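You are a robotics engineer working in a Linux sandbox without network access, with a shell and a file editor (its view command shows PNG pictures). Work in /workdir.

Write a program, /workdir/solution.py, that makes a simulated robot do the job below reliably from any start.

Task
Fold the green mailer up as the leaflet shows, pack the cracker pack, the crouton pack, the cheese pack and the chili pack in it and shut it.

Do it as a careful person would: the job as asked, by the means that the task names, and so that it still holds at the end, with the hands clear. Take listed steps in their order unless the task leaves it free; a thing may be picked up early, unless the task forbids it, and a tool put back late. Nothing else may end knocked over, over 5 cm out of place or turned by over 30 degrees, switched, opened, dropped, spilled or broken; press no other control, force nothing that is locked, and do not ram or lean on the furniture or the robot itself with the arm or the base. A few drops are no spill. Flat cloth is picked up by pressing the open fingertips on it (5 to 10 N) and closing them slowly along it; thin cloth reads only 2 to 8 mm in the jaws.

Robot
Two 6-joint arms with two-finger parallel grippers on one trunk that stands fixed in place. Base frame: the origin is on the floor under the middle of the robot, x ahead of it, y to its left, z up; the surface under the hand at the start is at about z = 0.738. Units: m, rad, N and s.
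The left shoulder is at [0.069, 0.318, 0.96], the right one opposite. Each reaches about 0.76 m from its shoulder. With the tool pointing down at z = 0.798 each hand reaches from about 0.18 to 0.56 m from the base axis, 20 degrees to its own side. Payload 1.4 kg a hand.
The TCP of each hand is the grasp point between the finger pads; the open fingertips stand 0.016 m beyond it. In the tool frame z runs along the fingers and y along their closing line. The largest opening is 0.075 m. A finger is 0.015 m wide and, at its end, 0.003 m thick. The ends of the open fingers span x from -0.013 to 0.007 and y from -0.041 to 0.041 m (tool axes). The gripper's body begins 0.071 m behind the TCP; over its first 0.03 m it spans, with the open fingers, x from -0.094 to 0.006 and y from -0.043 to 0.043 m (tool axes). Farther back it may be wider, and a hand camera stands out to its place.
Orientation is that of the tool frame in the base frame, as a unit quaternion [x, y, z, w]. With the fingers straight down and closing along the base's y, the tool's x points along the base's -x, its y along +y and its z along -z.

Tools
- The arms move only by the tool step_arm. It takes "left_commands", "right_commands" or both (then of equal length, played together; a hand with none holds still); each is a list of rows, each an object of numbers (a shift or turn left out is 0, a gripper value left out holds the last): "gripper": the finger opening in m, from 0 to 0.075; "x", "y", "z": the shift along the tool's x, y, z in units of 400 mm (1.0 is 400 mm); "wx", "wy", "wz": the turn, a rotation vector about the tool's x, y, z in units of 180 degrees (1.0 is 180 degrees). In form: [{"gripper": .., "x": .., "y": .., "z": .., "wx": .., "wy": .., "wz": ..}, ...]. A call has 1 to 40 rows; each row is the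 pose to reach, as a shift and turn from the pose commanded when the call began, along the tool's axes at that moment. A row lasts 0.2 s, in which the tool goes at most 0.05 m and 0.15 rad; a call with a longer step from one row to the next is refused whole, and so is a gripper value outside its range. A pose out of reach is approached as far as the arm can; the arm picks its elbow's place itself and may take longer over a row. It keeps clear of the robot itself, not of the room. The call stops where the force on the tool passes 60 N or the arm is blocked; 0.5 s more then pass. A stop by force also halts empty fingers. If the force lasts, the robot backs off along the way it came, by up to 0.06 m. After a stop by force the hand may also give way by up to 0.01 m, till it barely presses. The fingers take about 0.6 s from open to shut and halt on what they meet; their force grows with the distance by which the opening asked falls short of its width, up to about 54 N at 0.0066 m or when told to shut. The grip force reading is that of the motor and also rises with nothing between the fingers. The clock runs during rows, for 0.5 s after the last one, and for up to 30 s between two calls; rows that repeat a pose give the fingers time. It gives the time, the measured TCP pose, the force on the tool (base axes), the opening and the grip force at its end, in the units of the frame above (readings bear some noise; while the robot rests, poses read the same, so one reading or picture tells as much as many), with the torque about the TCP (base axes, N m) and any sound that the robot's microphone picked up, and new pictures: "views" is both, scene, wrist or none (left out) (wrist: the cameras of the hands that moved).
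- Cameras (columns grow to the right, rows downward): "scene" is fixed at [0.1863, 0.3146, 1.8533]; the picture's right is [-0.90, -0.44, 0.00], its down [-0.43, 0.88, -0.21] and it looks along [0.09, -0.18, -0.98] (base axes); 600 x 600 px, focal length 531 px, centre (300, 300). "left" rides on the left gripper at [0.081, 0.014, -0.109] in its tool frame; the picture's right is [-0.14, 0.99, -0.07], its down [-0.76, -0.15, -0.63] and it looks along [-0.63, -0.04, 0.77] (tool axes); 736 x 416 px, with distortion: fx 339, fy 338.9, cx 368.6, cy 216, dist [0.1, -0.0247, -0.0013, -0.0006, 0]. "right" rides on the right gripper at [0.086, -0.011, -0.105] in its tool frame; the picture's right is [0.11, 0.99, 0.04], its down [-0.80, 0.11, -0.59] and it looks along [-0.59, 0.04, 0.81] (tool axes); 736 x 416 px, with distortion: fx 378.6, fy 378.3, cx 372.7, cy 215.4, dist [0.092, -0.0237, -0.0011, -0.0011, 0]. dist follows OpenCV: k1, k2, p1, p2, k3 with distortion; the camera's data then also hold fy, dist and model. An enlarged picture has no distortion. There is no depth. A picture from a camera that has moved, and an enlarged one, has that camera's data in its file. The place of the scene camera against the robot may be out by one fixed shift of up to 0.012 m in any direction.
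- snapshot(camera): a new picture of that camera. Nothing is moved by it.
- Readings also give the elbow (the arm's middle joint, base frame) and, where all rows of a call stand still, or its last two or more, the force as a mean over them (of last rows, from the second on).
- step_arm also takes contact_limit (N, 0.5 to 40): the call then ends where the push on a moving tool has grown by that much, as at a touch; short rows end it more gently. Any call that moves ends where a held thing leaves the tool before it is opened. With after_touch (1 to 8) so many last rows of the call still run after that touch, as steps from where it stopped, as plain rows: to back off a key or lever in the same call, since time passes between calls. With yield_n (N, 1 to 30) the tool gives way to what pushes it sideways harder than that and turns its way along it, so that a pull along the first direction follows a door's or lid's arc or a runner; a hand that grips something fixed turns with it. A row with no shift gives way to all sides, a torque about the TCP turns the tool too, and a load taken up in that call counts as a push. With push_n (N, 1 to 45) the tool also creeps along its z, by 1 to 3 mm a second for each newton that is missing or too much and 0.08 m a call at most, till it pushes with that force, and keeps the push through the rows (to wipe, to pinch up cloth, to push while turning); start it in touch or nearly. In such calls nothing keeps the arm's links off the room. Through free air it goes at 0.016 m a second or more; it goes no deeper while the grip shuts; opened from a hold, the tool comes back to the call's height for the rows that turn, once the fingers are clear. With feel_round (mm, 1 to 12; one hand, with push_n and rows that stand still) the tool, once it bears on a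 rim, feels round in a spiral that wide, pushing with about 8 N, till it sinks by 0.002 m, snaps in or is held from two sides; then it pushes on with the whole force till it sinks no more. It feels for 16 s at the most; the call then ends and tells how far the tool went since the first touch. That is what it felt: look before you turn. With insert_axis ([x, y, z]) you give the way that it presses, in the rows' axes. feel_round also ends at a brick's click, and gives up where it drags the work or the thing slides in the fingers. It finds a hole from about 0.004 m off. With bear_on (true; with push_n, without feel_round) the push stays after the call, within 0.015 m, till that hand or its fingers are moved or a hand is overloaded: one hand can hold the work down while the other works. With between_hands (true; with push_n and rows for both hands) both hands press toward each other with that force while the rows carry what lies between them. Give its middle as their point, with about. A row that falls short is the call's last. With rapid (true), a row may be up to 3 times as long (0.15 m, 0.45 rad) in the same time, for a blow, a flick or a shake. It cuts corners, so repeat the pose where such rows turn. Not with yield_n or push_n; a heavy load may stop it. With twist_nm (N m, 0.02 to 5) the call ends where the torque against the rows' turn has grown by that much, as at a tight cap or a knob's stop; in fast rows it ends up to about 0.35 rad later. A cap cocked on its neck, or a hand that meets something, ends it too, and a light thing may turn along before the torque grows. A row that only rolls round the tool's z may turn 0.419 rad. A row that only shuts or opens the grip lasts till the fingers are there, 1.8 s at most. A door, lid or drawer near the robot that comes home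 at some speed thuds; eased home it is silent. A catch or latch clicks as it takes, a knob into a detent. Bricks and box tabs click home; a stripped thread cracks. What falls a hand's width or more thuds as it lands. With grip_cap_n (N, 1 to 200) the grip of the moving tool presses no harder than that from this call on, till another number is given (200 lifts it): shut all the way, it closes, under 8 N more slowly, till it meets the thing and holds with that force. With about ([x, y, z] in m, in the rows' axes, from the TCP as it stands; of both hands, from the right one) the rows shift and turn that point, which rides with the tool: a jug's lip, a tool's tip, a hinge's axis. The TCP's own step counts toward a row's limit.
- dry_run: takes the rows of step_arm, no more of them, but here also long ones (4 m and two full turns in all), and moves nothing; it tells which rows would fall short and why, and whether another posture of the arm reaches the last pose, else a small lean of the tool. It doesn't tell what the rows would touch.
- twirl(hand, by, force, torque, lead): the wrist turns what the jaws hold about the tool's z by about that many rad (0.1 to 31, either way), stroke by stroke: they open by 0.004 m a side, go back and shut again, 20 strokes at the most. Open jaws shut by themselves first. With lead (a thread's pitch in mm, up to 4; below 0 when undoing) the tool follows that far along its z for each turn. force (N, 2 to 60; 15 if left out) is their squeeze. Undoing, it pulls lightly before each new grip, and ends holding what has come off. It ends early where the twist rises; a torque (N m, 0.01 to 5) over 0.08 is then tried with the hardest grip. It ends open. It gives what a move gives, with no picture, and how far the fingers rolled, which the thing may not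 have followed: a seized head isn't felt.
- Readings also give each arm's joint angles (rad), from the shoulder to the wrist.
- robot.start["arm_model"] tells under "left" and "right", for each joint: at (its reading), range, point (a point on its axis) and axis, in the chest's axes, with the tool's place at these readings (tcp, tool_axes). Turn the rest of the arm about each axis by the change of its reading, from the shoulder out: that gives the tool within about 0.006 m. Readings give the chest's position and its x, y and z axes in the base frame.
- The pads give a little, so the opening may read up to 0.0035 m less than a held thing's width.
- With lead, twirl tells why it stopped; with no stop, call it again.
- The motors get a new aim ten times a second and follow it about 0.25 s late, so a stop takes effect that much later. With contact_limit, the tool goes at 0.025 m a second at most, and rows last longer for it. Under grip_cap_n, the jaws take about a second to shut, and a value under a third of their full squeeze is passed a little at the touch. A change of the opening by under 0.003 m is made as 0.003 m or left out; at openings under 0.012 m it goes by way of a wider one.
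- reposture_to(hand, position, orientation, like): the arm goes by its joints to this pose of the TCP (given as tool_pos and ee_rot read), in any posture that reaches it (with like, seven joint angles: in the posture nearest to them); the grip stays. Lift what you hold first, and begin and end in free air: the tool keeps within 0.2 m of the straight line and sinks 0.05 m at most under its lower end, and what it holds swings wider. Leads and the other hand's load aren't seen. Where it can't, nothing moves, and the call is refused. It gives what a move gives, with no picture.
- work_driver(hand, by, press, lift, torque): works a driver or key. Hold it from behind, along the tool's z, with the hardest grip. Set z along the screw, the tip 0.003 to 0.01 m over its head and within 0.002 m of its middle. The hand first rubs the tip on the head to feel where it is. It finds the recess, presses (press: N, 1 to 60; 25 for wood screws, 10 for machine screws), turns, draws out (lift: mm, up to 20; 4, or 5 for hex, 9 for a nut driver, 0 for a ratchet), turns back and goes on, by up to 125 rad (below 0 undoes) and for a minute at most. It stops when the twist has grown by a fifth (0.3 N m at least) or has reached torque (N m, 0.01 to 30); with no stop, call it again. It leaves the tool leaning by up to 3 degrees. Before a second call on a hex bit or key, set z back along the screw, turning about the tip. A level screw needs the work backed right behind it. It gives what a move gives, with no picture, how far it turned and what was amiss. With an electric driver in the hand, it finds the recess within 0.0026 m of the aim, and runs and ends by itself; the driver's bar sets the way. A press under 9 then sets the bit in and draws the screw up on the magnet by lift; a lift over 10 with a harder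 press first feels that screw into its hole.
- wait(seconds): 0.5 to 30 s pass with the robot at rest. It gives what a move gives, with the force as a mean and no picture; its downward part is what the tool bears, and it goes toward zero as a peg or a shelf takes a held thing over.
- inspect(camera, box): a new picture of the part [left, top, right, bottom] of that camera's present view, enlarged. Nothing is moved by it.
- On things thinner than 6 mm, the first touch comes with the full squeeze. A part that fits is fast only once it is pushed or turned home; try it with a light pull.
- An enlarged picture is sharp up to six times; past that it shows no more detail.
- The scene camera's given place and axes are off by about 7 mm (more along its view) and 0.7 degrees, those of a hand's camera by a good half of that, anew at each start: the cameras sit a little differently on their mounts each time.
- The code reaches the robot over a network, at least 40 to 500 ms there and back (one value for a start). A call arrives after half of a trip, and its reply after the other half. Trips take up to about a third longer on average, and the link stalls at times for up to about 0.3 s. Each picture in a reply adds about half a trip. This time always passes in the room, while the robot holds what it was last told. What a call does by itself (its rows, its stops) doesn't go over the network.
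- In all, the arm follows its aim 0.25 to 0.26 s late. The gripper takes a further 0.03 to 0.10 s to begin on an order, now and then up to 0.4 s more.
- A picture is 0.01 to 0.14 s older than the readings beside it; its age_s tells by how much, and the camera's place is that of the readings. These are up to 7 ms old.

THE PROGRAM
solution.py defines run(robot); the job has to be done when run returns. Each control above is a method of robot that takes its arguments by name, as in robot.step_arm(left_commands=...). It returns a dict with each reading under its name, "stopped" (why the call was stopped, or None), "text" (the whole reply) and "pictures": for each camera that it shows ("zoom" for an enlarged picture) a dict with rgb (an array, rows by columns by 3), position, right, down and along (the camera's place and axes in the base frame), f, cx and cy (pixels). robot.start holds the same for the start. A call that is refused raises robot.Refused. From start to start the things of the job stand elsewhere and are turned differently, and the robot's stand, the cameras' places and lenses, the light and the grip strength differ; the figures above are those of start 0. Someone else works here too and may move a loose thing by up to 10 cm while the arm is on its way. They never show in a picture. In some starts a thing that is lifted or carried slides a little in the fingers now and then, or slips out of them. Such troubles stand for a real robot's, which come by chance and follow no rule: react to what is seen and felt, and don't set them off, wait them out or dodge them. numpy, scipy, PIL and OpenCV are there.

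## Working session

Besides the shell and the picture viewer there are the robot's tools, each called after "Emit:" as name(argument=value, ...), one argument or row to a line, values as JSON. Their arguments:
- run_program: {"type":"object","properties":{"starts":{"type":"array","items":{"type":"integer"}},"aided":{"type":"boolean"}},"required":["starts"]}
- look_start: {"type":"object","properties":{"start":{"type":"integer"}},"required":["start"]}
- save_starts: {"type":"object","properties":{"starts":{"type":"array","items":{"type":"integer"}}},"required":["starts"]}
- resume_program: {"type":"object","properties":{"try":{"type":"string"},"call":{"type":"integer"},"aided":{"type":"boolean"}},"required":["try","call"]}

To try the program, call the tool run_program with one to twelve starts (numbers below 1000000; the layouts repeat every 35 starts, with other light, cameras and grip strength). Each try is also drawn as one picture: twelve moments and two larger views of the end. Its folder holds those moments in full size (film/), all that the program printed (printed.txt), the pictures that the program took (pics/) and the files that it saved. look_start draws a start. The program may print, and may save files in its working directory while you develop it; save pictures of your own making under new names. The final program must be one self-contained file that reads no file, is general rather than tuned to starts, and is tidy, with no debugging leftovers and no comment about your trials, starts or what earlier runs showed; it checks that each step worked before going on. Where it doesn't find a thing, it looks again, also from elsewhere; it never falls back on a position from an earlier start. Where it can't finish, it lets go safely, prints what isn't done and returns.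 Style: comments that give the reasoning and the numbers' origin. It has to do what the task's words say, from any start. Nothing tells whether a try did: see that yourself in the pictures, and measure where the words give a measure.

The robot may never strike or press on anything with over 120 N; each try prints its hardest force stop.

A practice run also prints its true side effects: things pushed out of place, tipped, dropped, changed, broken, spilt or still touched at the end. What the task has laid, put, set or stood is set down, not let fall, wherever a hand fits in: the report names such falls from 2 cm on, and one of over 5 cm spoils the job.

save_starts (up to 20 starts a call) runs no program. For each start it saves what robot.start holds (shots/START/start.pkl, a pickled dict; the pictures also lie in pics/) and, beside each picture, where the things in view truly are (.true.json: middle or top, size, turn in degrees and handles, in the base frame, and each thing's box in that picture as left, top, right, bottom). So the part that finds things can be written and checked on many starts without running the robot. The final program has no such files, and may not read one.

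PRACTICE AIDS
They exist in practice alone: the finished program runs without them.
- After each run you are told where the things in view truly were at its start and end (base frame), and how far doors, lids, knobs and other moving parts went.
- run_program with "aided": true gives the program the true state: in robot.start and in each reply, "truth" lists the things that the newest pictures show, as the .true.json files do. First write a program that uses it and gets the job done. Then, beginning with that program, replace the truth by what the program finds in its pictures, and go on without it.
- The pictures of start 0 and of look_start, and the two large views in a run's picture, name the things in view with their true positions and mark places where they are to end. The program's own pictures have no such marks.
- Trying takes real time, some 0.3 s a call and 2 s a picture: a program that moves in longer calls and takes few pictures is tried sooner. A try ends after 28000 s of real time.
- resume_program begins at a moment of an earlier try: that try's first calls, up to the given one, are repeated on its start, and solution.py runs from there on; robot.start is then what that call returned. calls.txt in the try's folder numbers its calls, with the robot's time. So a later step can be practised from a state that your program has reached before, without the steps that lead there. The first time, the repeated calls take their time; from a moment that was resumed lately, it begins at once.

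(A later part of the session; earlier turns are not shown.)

View /workdir/tmp/v.png

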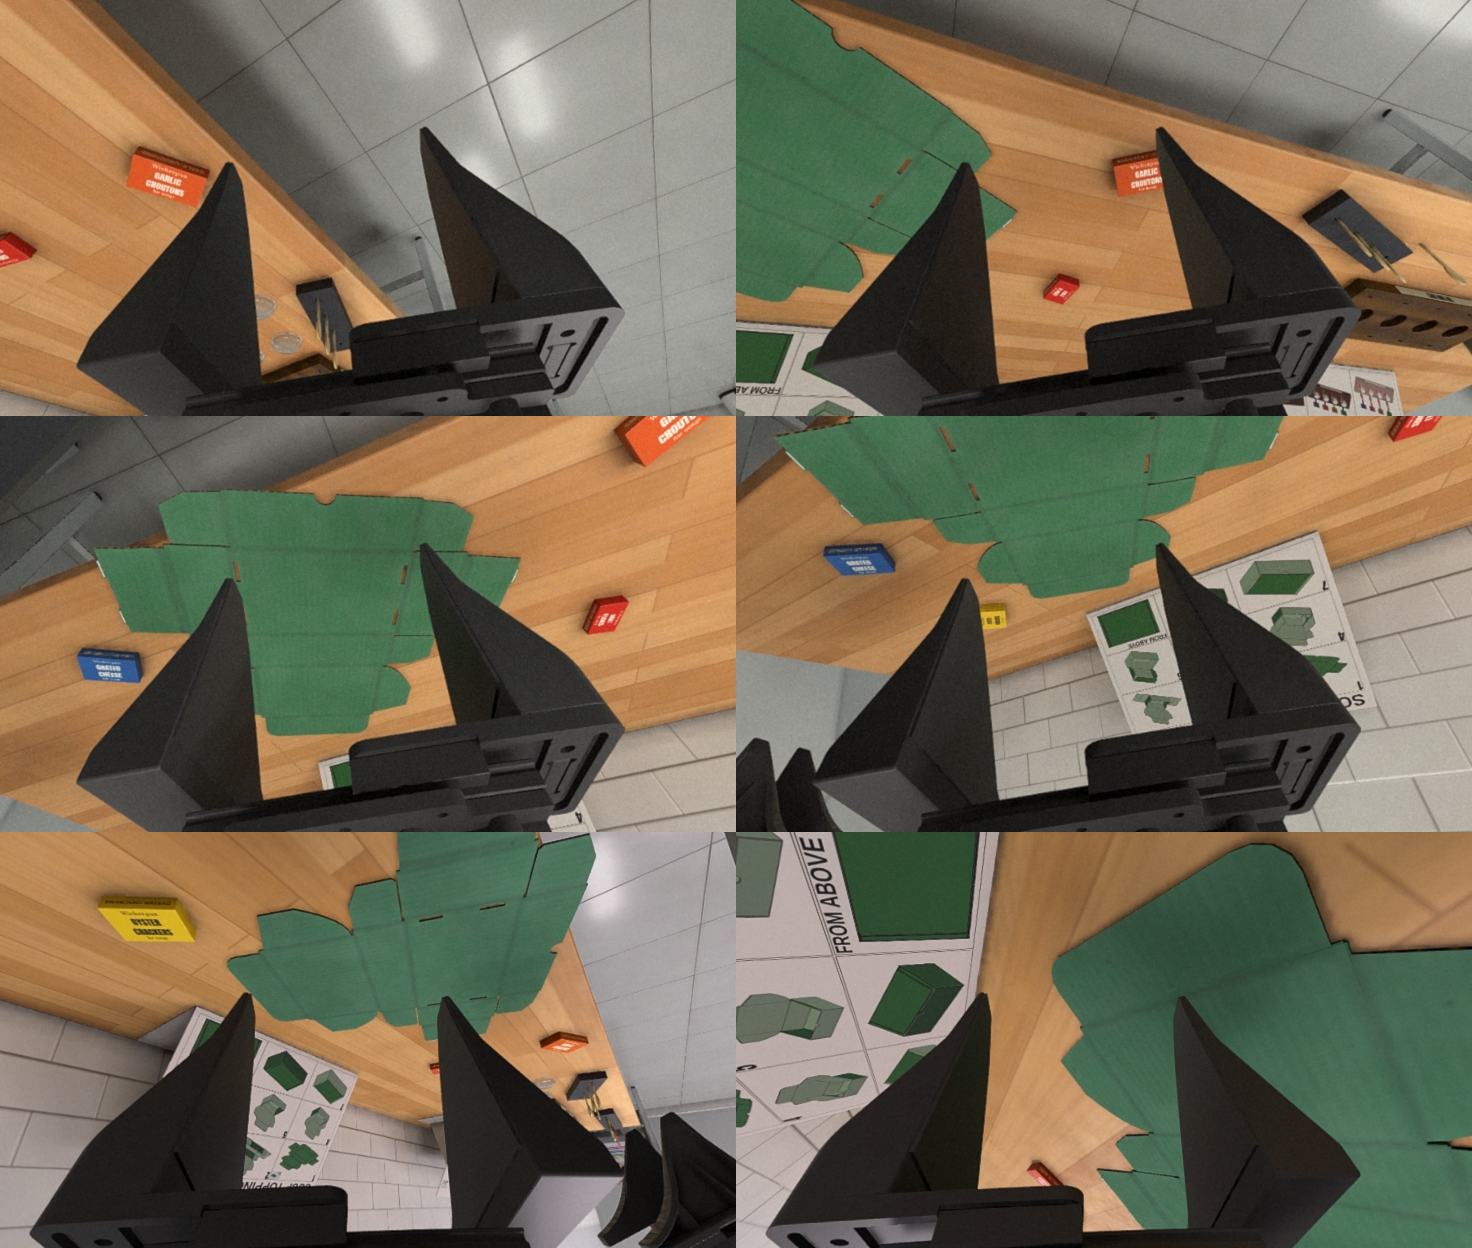

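```bash
cd /workdir && cat src/b_vision.py
```

```text
# ---------------------------------------------------------------- seeing the mailer

class View:
    """A picture without distortion, with its camera and its pixels sorted by colour."""

    def __init__(self, picture, arm=None):
        self.lens = np.array([[picture["f"], 0, picture["cx"] - 0.5],
                              [0, picture.get("fy", picture["f"]), picture["cy"] - 0.5],
                              [0, 0, 1]])
        self.rgb = np.ascontiguousarray(picture["rgb"], np.uint8)
        if picture.get("dist") is not None:
            self.rgb = cv2.undistort(self.rgb, self.lens, np.array(picture["dist"], float))
        self.arm = arm
        self.given = (arm and arm.read, 1000 * np.array(picture["position"]),
                      np.array([picture["right"], picture["down"], picture["along"]]).T)
        self.place_camera()
        self.free = np.uint8(self.rgb.any(-1))          # what the hand itself doesn't hide
        for part in hand_shape(arm.width, 4)[:3] if arm else ():
            tip, axes = arm.place()
            cv2.fillPoly(self.free, [cv2.convexHull(np.int32(self.pixels(tip + part @ axes.T)))], 0)
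        self.sort_pixels()

    def sort_pixels(self):
        """Sets the masks of the board, the table, the packs, and of what tells of the board."""
        # Of their summed channels, the board has about 0.12 more green than red, and the table
        # and the board's cut edges at least 0.14 more red than blue.
        red, green, blue = cv2.split(cv2.GaussianBlur(self.rgb.astype(np.float32), (0, 0), 0.7))
        total = red + green + blue + 20
        warmth = (red - blue) / total
        greenness = (green - red) / total * ((warmth < 0.17) & (green > blue))
        board = np.median(np.append(greenness[greenness > 0.065], 0.12))
        self.mask = np.float32(np.clip((greenness / board - 0.25) / 0.3, 0, 1))
        known = np.uint8((self.mask > 0.5) | (warmth > 0.07))
        known = cv2.erode(cv2.dilate(known, np.ones((5, 5))), np.ones((7, 7))) * self.free
        # In log colour ratios, the wood, grey things and their blends lie within 0.05 of one
        # line, and the packs' yellow, orange, red and blue 0.15 to 1 away from it.
        logs = np.log(cv2.GaussianBlur(self.rgb.astype(np.float32), (0, 0), 1) + 10)
        ratios = logs[..., :2] - logs[..., 1:]
        wood = np.median(np.vstack([ratios[(known > 0) & (self.mask < 0.1)], [0.25, 0.25]]), 0)
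        share = np.clip(ratios @ wood / (wood @ wood), 0, 1.15)
        oddness = np.linalg.norm(ratios - share[..., None] * wood, axis=-1) * (self.mask < 0.3)
        self.hue = np.int16(wrap(heading(np.moveaxis(ratios, -1, 0)) + 30))    # rises from blue to yellow
        self.wood = (share > 0.6) * self.free
        self.vivid = (oddness > 0.125) * self.free
        # Gloss may give the yellow pack's top the very hue of the wood. But it is 0.3 or more
        # lighter than the wood around it, whose planks differ by about 0.1.
        light = logs[..., 0]
        ground = np.where(self.wood, light, np.median(np.append(light[self.wood > 0], 5)))
        ground = cv2.medianBlur(np.uint8(45 * ground[::4, ::4] + 0.5), 61) / 45
        lighter = np.maximum(light - cv2.resize(ground, light.shape[::-1]), 0)
        pale = (np.hypot(oddness / 0.09, lighter / 0.2) > 1) & (self.wood | (red > 245))
        self.tinted = self.vivid | pale * self.free
        # What is neither board nor table (the robot, a pack) may hide either, and tells nothing.
        packs = cv2.dilate(cv2.erode(self.vivid, np.ones((7, 7))), np.ones((13, 13)))
        self.known = known * (1 - packs)

    def place_camera(self):
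        self.position, self.axes = self.arm.camera(*self.given) if self.arm else self.given[1:]

    def pixels(self, points):
        local = (points - self.position) @ self.axes
        depth = np.maximum(local[..., 2:], 10)
        return local[..., :2] / depth * np.diag(self.lens)[:2] + self.lens[:2, 2]

    def spot(self, pixel, height):
        """The point at this height that a pixel shows."""
        ray = self.axes @ np.linalg.solve(self.lens, (*pixel, 1))
        return self.position + ray * (height - self.position[2]) / min(ray[2], -1e-3)

    def sample(self, image, points):
        """The image's values at a grid of points; 0 outside the picture."""
        return cv2.remap(image, self.pixels(points).astype(np.float32), None, cv2.INTER_LINEAR)


def blank_panels():
    """The die-cut as measured in pictures of the flat blank: for each panel its parent, the
    way it extends from its crease, the crease's distance that way, and its outline. X runs
    along the mailer to its right and Y toward the lid, from the middle of its floor."""
    def both(*half):
        return list(half) + [(-x, y) for x, y in reversed(half)]

    panels = {
        "floor": (None, None, None, both((103.2, -64), (103.2, 64))),
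        "front wall": ("floor", (0, -1), 64, both(
            (100, -64), (100, -126.4), (11, -126.4), (9.5, -121), (4, -116))),
        "back wall": ("floor", (0, 1), 64, both((100, 64), (100, 127.1))),
        "lid": ("back wall", (0, 1), 127.1, both((92.2, 127.1), (92.2, 251.7))),
        "tuck flap": ("lid", (0, 1), 251.7, both(
            (87.7, 251.7), (87.7, 290), (82, 302.5), (69, 309.6))),
    }
    ear = [(100, 66.3), (155, 66.3), (159.5, 71.7), (159.5, 109), (134, 123), (100, 125.3)]
    for side, word in SIDE_NAME.items():
        for name, parent, crease, outline in (
                ("front ear", "front wall", 100, [(x, -y) for x, y in ear]),
                ("back ear", "back wall", 100, ear),
                ("outer wall", "floor", 103.2,
                 [(103.2, -65.3), (166.3, -65.3), (166.3, 65.3), (103.2, 65.3)]),
                ("wall top", word + " outer wall", 166.3,
                 [(166.3, -63), (173.1, -61), (173.1, 61), (166.3, 63)]),
                ("inner wall", word + " wall top", 173.1,
                 [(173.1, -61), (233.8, -58), (233.8, 58), (173.1, 61)]),
                ("lid wing", "lid", 92.2,
                 [(92.2, 130), (102, 131.8), (109.3, 135.5), (120, 144), (130, 156), (146, 182),
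                  (146, 226.5), (92.2, 246)])):
            panels[word + " " + name] = (parent, (side, 0), crease,
                                         [(side * x, y) for x, y in outline])
    return panels


BOARD = 3.0
PANELS = blank_panels()
OUTLINES = [np.array([(x, y, 0) for x, y in panel[3]], float) for panel in PANELS.values()]
CORNERS = np.concatenate(OUTLINES)
PANEL_NUMBERS = np.arange(len(PANELS))[:, None]
PANEL_MAP = np.full((701, 701), -1, np.int32)    # the panel at each mm of the flat blank
for _index, _outline in enumerate(OUTLINES):
    cv2.fillPoly(PANEL_MAP, [np.int32(16 * (_outline[:, :2] + 350))], _index, shift=4)


def panel_at(points):
    cells = np.clip(points[..., :2] + 350.5, 0, 700).astype(int)
    return PANEL_MAP[cells[..., 1], cells[..., 0]]


def cut_edges():
    """The cut edges in short pieces, and the slots: their panels, corners and outward directions."""
    names, pieces = list(PANELS), []
    for index, outline in enumerate(OUTLINES):
        sense = np.sign(cv2.contourArea(np.float32(outline[:, :2]), oriented=True))
        for a, b in zip(outline, np.roll(outline, -1, 0)):
            length = np.linalg.norm(b - a)
            out = sense * np.cross(b - a, UP) / length
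            marks = np.linspace(a, b, int(length / 10) + 2)
            for c, d in zip(marks, marks[1:]):
                other = panel_at((c + d) / 2 + 2 * out)
                if other < 0 or not (PANELS[names[other]][0] == names[index]
                                     or PANELS[names[index]][0] == names[other]):
                    half = UP * BOARD / 2
                    pieces.append((index, [c - half, d - half, d + half, c + half], out))
    slot = np.array([(94.9, 21, 1.5), (98.5, 21, 1.5), (98.5, 46.3, 1.5), (94.9, 46.3, 1.5)])
    pieces += [(0, slot * (x, y, 1), UP) for x in (-1, 1) for y in (-1, 1)]
    return [np.array(column) for column in zip(*pieces)]


EDGE_PANEL, EDGE_CORNERS, EDGE_OUT = cut_edges()
STANCE = ("x", "y", "yaw")
POSE = ("x", "y", "z", "roll", "pitch", "yaw")


class Thing(dict):
    """The values that describe a thing (z is the table's height), found by drawing it as a
    view would show it and comparing that with the view's mask."""

    def __missing__(self, name):
        return 0.0

    def but(self, changes):
        return type(self)({**self, **changes})

    @property
    def axes(self):
        return rx(self["roll"]) @ ry(self["pitch"]) @ rz(self["yaw"])

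    def at(self, *point):
        """A point of the thing's frame (Z from the table) in the base frame."""
        return np.array([self["x"], self["y"], self["z"]]) + self.axes @ point

    def local(self, point):
        return (point - self.at(0, 0, 0)) @ self.axes

    def aim(self, point, axes, force=(0, 0, 0), **more):
        """An aim given in the thing's frame."""
        return Aim(self.at(*point), self.axes @ axes, self.axes @ force, **more)

    def misfit(self, views, blur):
        """The difference between drawing and pictures, smoothed over blur pixels."""
        parts = []
        for view in views:
            gap = (self.draw(view) - view.mask) * view.known
            gap = cv2.resize(gap, None, fx=1 / blur, fy=1 / blur, interpolation=cv2.INTER_AREA)
            parts.append(blur * cv2.GaussianBlur(gap, (0, 0), 1).ravel())
        return np.concatenate(parts)

    def mismatch(self, views, blur=2):
        """About the number of pixels that the drawing gets wrong."""
        return float(np.sum(self.misfit(views, blur) ** 2))

    def scanned(self, views, choices, blur=3):
        """This thing with that one of the choices of changes that the views bear out best."""
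        return min(map(self.but, choices), key=lambda thing: thing.mismatch(views, blur))

    def fitted(self, views, names, blurs=(8, 4, 2)):
        """This thing with the named values fitted to the views, from coarse to fine."""
        # Each unit moves the outline by about a millimetre.
        units = np.array([0.3 if name in POSE[3:] else 1.0 for name in names])
        best = self

        def moved(by):
            return best.but({name: best[name] + d for name, d in zip(names, by * units)})

        for blur in blurs:
            gap = best.misfit(views, blur)
            for _ in range(8):
                slopes = np.array([moved(d).misfit(views, blur) - moved(-d).misfit(views, blur)
                                   for d in np.eye(len(names)) * blur / 4]) / (blur / 2)
                # The damping leaves alone what the views don't show.
                step = -np.linalg.solve(slopes @ slopes.T + np.eye(len(names)) / blur, slopes @ gap)
                trials = [(thing.misfit(views, blur), thing)
                          for thing in (moved(step * gain) for gain in (0.5, 1, 2))]
                trial_gap, trial = min(trials, key=lambda pair: pair[0] @ pair[0])
                if trial_gap @ trial_gap >= gap @ gap:
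                    break
                gap, best = trial_gap, trial
                if np.abs(step).max() < blur / 10:
                    break
        return best


class Mailer(Thing):
    """The mailer's pose and, under each panel's name, how far its crease is folded."""

    def off(self, other):
        """How far the floor's back corners lie from the other's, at most."""
        return max(np.linalg.norm((self.at(x, 64, 0) - other.at(x, 64, 0))[:2]) for x in (-100, 100))

    def frames(self):
        """The turns and the shifts that take the flat blank's points to each panel."""
        frames = {"floor": (self.axes, self.at(0, 0, BOARD / 2))}
        for name, (parent, way, crease, _) in list(PANELS.items())[1:]:
            axes, shift = frames[parent]
            pivot = crease * np.array([*way, 0])
            folded = axes @ turn(np.radians(self[name]) * np.array([way[1], -way[0], 0]))
            frames[name] = (folded, shift + (axes - folded) @ pivot)
        return [np.array(column) for column in zip(*frames.values())]

    def crossed(self, starts, ends):
        """For each panel and each of these lines, whether the line passes through the panel."""
        axes, shifts = self.frames()
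        starts, ends = ((points - shifts[:, None]) @ axes for points in (starts, ends))
        share = starts[..., 2] / (starts[..., 2] - ends[..., 2] + 1e-9)
        hits = panel_at(starts + share[..., None] * (ends - starts))
        return (hits == PANEL_NUMBERS) & (share > 0) & (share < 1)

    def draw(self, view):
        """1 where the view would show the green faces, else 0."""
        axes, shifts = self.frames()
        image = np.zeros(view.mask.shape, np.uint8)
        for outline, frame, shift in zip(OUTLINES, axes, shifts):
            for face in (-BOARD / 2, BOARD / 2):
                corners = view.pixels((outline + face * UP) @ frame.T + shift)
                cv2.fillPoly(image, [np.int32(16 * corners)], 1, shift=4)
        # Cut edges are tan. One shows if it faces the camera and no other panel lies between.
        quads = EDGE_CORNERS @ axes[EDGE_PANEL].transpose(0, 2, 1) + shifts[EDGE_PANEL, None]
        eyes = np.einsum("pi,pij->pj", view.position - shifts, axes)
        facing = np.sum((eyes[EDGE_PANEL] - EDGE_CORNERS.mean(1)) * EDGE_OUT, 1) > 0
        quads, others = quads[facing], EDGE_PANEL[facing] != PANEL_NUMBERS
        hidden = (self.crossed(quads.mean(1), view.position) & others).any(0)
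        if not hidden.all():
            cv2.fillPoly(image, np.int32(16 * view.pixels(quads[~hidden])), 0, shift=4)
        return image

    def doubt(self, views):
        """The share of its drawing that the views don't show as board; all, if they hide it."""
        drawn = [self.draw(view) * view.known for view in views]
        green = sum(np.sum(part * view.mask) for part, view in zip(drawn, views))
        return 1 - green / max(sum(map(np.sum, drawn)), 4000)

    def in_way_of(self, aim):
        """Whether the hand would come within 3 mm of a raised panel at this aim."""
        for part in hand_shape(aim.grip, 3):
            corners = aim.tip + part @ aim.axes.T
            corners[:, 2] = np.maximum(corners[:, 2], self["z"] + 2 * BOARD)
            if self.crossed(*corners[np.triu_indices(len(part), 1), :]).any():
                return True
        return False

    def shadow(self, grid):
        """1 in the cells of a map of the table that the mailer covers, else 0."""
        image = np.zeros(grid.shape[:2], np.uint8)
        for outline, axes, shift in zip(OUTLINES, *self.frames()):
            cells = (outline @ axes.T + shift - grid[0, 0])[:, :2] / CELL
            cv2.fillPoly(image, [np.int32(16 * cells)], 1, shift=4)
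        return image


CELL = 5.0                             # of the maps of the table seen from above


def table_grid(height):
    x, y = np.meshgrid(np.arange(-150, 1100, CELL), np.arange(-750, 950, CELL))
    return np.dstack([x, y, np.full_like(x, height)])


def find_blank(view, height):
    """Searches the whole table for the flat blank; None if the view shows too little of it."""
    grid = table_grid(height)
    votes = view.sample((2 * view.mask - 1) * view.known, grid)
    reach = int(350 / CELL)
    x, y = np.meshgrid(*[CELL * np.arange(-reach, reach + 1)] * 2)
    found = []
    for yaw in range(-270, 90, 4):
        shape = np.float32(panel_at(np.dstack([x, y, 0 * x]) @ rz(yaw)) >= 0)
        pattern = 2 * shape - cv2.dilate(shape, np.ones((7, 7)))
        _, score, _, (column, row) = cv2.minMaxLoc(cv2.matchTemplate(votes, pattern, cv2.TM_CCORR))
        found.append((score / np.abs(pattern).sum(), yaw, *grid[row + reach, column + reach]))
    score, yaw, x, y, z = max(found)
    return Mailer(x=x, y=y, z=z, yaw=yaw) if score > 0.35 else None


def sight_blank(view, guess):
    """The flat blank's place and axes in the camera's frame; None if it doesn't fit well."""
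    for start in (guess, None):
        start = start or find_blank(view, guess["z"])
        if start:
            seen = start.fitted([view], STANCE, (16,)).fitted([view], POSE)
            if np.sum(seen.draw(view) * view.known) > 15000 and seen.doubt([view]) < 0.04:
                return (seen.at(0, 0, 0) - view.position) @ view.axes, view.axes.T @ seen.axes
    return None


def calibrate(arms, batches):
    """Sets the arms' errors so that all sightings of a batch agree on one blank, lying level.

    A batch is a list of (view, place, axes) as sight_blank gives them. Returns the last blank."""
    def seen(view, place, axes):
        view.place_camera()
        return view.position + view.axes @ place, view.axes @ axes

    def gaps(values):
        for arm, error in zip(arms, np.split(values[:count], 2)):
            arm.error = error * ERROR_SIZE
        rows = [values[:count]]
        for batch, (x, y, yaw) in zip(batches, values[count + 1:].reshape(-1, 3)):
            for place, axes in (seen(*sighting) for sighting in batch):
                # One sighting is good to about 1 mm and 0.2 degrees; wild ones count less.
                gap = np.r_[place - (x, y, values[count]), turn_of(axes @ rz(-yaw)) / 0.0035]
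                rows.append(gap / (1 + gap @ gap / 25) ** 0.25)
        return np.concatenate(rows)

    count = 2 * len(ERROR_SIZE)
    firsts = [seen(*batch[0]) for batch in batches]
    start = np.concatenate([arm.error / ERROR_SIZE for arm in arms] + [firsts[0][0][2:]]
                           + [(*place[:2], heading(axes[:, 0])) for place, axes in firsts])
    values = start + least_squares(lambda d: gaps(start + d), 0 * start, method="lm",
                                   ftol=1e-3).x
    gaps(values)
    return Mailer(x=values[-3], y=values[-2], z=values[count], yaw=wrap(values[-1] + 90) - 90)


# ---------------------------------------------------------------- seeing the table and the packs

PACK_HEIGHT = 17.0                     # all four, within 2 mm


class Pack(Thing):
    """A pack lying flat, its length along its X."""

    @property
    def area(self):
        return self["length"] * self["width"]

    def covers(self, point, margin):
        return all(np.abs(self.local(point))[:2] < np.array([self["length"], self["width"]]) / 2 + margin)

    def draw(self, view):
        corners = np.array([self.at(x * self["length"], y * self["width"], z) for x in (-0.5, 0.5)
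                            for y in (-0.5, 0.5) for z in (0, PACK_HEIGHT)])
        hull = cv2.convexHull(np.int32(16 * view.pixels(corners)))
        return cv2.fillPoly(np.zeros(view.mask.shape, np.uint8), [hull], 1, shift=4)


def distance(one, other):
    return np.hypot(one["x"] - other["x"], one["y"] - other["y"])


def outlines_of(mask):
    return cv2.findContours(np.uint8(mask), cv2.RETR_EXTERNAL, cv2.CHAIN_APPROX_NONE)[0]


def pack_around(points, height):
    """The smallest pack that covers these points of the table."""
    (x, y), (a, b), yaw = cv2.minAreaRect(np.float32(points)[:, :2].copy())
    return Pack(x=x, y=y, z=height, yaw=yaw + 90 * (b > a), length=max(a, b), width=min(a, b))


def packs_of(pixels, clear, view, height, split=True):
    """The packs that the patches of these pixels show, where the view is clear."""
    packs = []
    pixels = cv2.morphologyEx(pixels, cv2.MORPH_OPEN, np.ones((3, 3)))
    for outline in outlines_of(cv2.morphologyEx(pixels, cv2.MORPH_CLOSE, np.ones((5, 5)))):
        hull = cv2.convexHull(outline)
        pack = pack_around([view.spot(pixel, height + PACK_HEIGHT) for pixel in hull[:, 0]], height)
        if pack["width"] < 25 or pack["length"] > 220:
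            continue
        patch = copy(view)
        patch.mask, patch.known = cv2.fillPoly(0 * view.mask, [hull], 1), clear
        pack = pack.fitted([patch], STANCE + ("length", "width"), (4, 2))
        if pack["width"] > pack["length"]:
            pack.update(length=pack["width"], width=pack["length"], yaw=pack["yaw"] + 90)
        # One pack's hues span up to 20 degrees, and those of any two lie over 30 apart.
        low, high = np.percentile(view.hue[pixels * patch.mask > 0], (15, 85))
        if split and high - low > 27:
            parts = [pixels * patch.mask * (sign * (view.hue - (low + high) / 2) > 0) for sign in (-1, 1)]
            pair = [pack for part, other in (parts, parts[::-1]) for pack in packs_of(
                part, clear * (1 - cv2.dilate(other, np.ones((5, 5)))), view, height, False)]
            if len(pair) == 2 and distance(*pair) > 30:
                packs += pair
                continue
        if (45 < pack["length"] < 98 and 30 < pack["width"] < 60
                and pack.mismatch([patch]) < 0.06 * patch.mask.sum()):
            rim = cv2.erode(view.free, np.ones((7, 7)), borderValue=0)[outline[:, 0, 1], outline[:, 0, 0]]
            packs.append(pack.but(dict(whole=rim.mean() > 0.85)))
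    return packs


def packs_in(view, height, without=()):
    """The packs that a near view shows on ground of this height, less the given ones."""
    clear = view.free
    for pack in without:
        clear = clear * (1 - cv2.dilate(pack.draw(view), np.ones((11, 11))))
    packs, pale = (packs_of(pixels * clear, clear, view, height) for pixels in (view.vivid, view.tinted))
    # The vivid pixels give the truer outline, unless they are only a part of the pack.
    pale = [seen for seen in pale
            if all(distance(seen, pack) > 35 or seen.area > 1.13 * pack.area for pack in packs)]
    return pale + [pack for pack in packs if all(distance(seen, pack) > 35 for seen in pale)]


class Table:
    """A map of the table: where it is bare, and where things of a pack's colour and size lie."""

    def __init__(self, views, blank):
        self.grid = table_grid(blank["z"])
        total, wood, vivid = np.zeros((3, *self.grid.shape[:2]))
        for view in views:
            # Steep, near views count most; the scene camera, which is uncalibrated, least.
            away = view.position - self.grid
            weight = (away[..., 2] / np.sum(away ** 2, -1) * 400) ** 2 * (1 if view.arm else 0.01)
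            total += weight * view.sample(view.free, self.grid)
            wood += weight * view.sample(view.wood, self.grid)
            vivid += weight * view.sample(view.vivid | view.tinted * view.wood,
                                          self.grid + UP * PACK_HEIGHT / 2)
        top = np.uint8((wood > 0.6 * total) | (panel_at(blank.local(self.grid)) >= 0))
        self.packs = []
        for outline in outlines_of(cv2.morphologyEx(np.uint8(vivid > 0.4 * total), cv2.MORPH_CLOSE,
                                                    np.ones((3, 3)))):
            pack = pack_around(self.grid[outline[:, 0, 1], outline[:, 0, 0]], blank["z"])
            patch = cv2.fillPoly(0 * top, [outline], 1)
            around = cv2.dilate(patch, np.ones((15, 15))) > patch
            if (20 < pack["width"] and 35 < pack["length"] < 125 and top[around].mean() > 0.55
                    and distance(pack, blank) < 620):
                self.packs.append(pack)
                top |= patch
        self.top = cv2.morphologyEx(top, cv2.MORPH_CLOSE, np.ones((5, 5)))
        self.find_strip(total > 0, blank)
        self.top[self.grid @ self.ahead < self.edge] = 0        # where the blank overhangs

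    def find_strip(self, seen, blank):
        """The widest free strip before the robot: from the table's edge to the leaflet."""
        middle = blank.at(0, 60, 0)
        others = self.grid[seen & (cv2.morphologyEx(1 - self.top, cv2.MORPH_OPEN,
                                                    np.ones((7, 7))) > 0)]
        strips = []
        for yaw in range(-45, 46):
            ahead, aside = ((others - middle) @ rz(yaw)).T[:2]
            ahead = np.append(ahead[np.abs(aside) < 280], (-400, 500))
            near, far = ahead[ahead < 0].max(), ahead[ahead > 0].min()
            strips.append((far - near, yaw, near, far))
        _, self.yaw, near, far = max(strips)
        self.ahead = rz(self.yaw)[:, 0]
        self.edge, self.leaflet = middle @ self.ahead + (near, far)

    def room(self, points):
        """How far points lie within the table's top."""
        return self.depth_in(self.top, points)

    def clearance(self, mailers, points):
        """How far points lie from the mailer in any of these poses."""
        return self.depth_in(1 - np.max([mailer.shadow(self.grid) for mailer in mailers], 0), points)

    def depth_in(self, area, points):
        cells = np.int32((np.array(points) - self.grid[0, 0]) / CELL + 0.5)
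        return CELL * cv2.distanceTransform(area, cv2.DIST_L2, 5)[cells[..., 1], cells[..., 0]]
```

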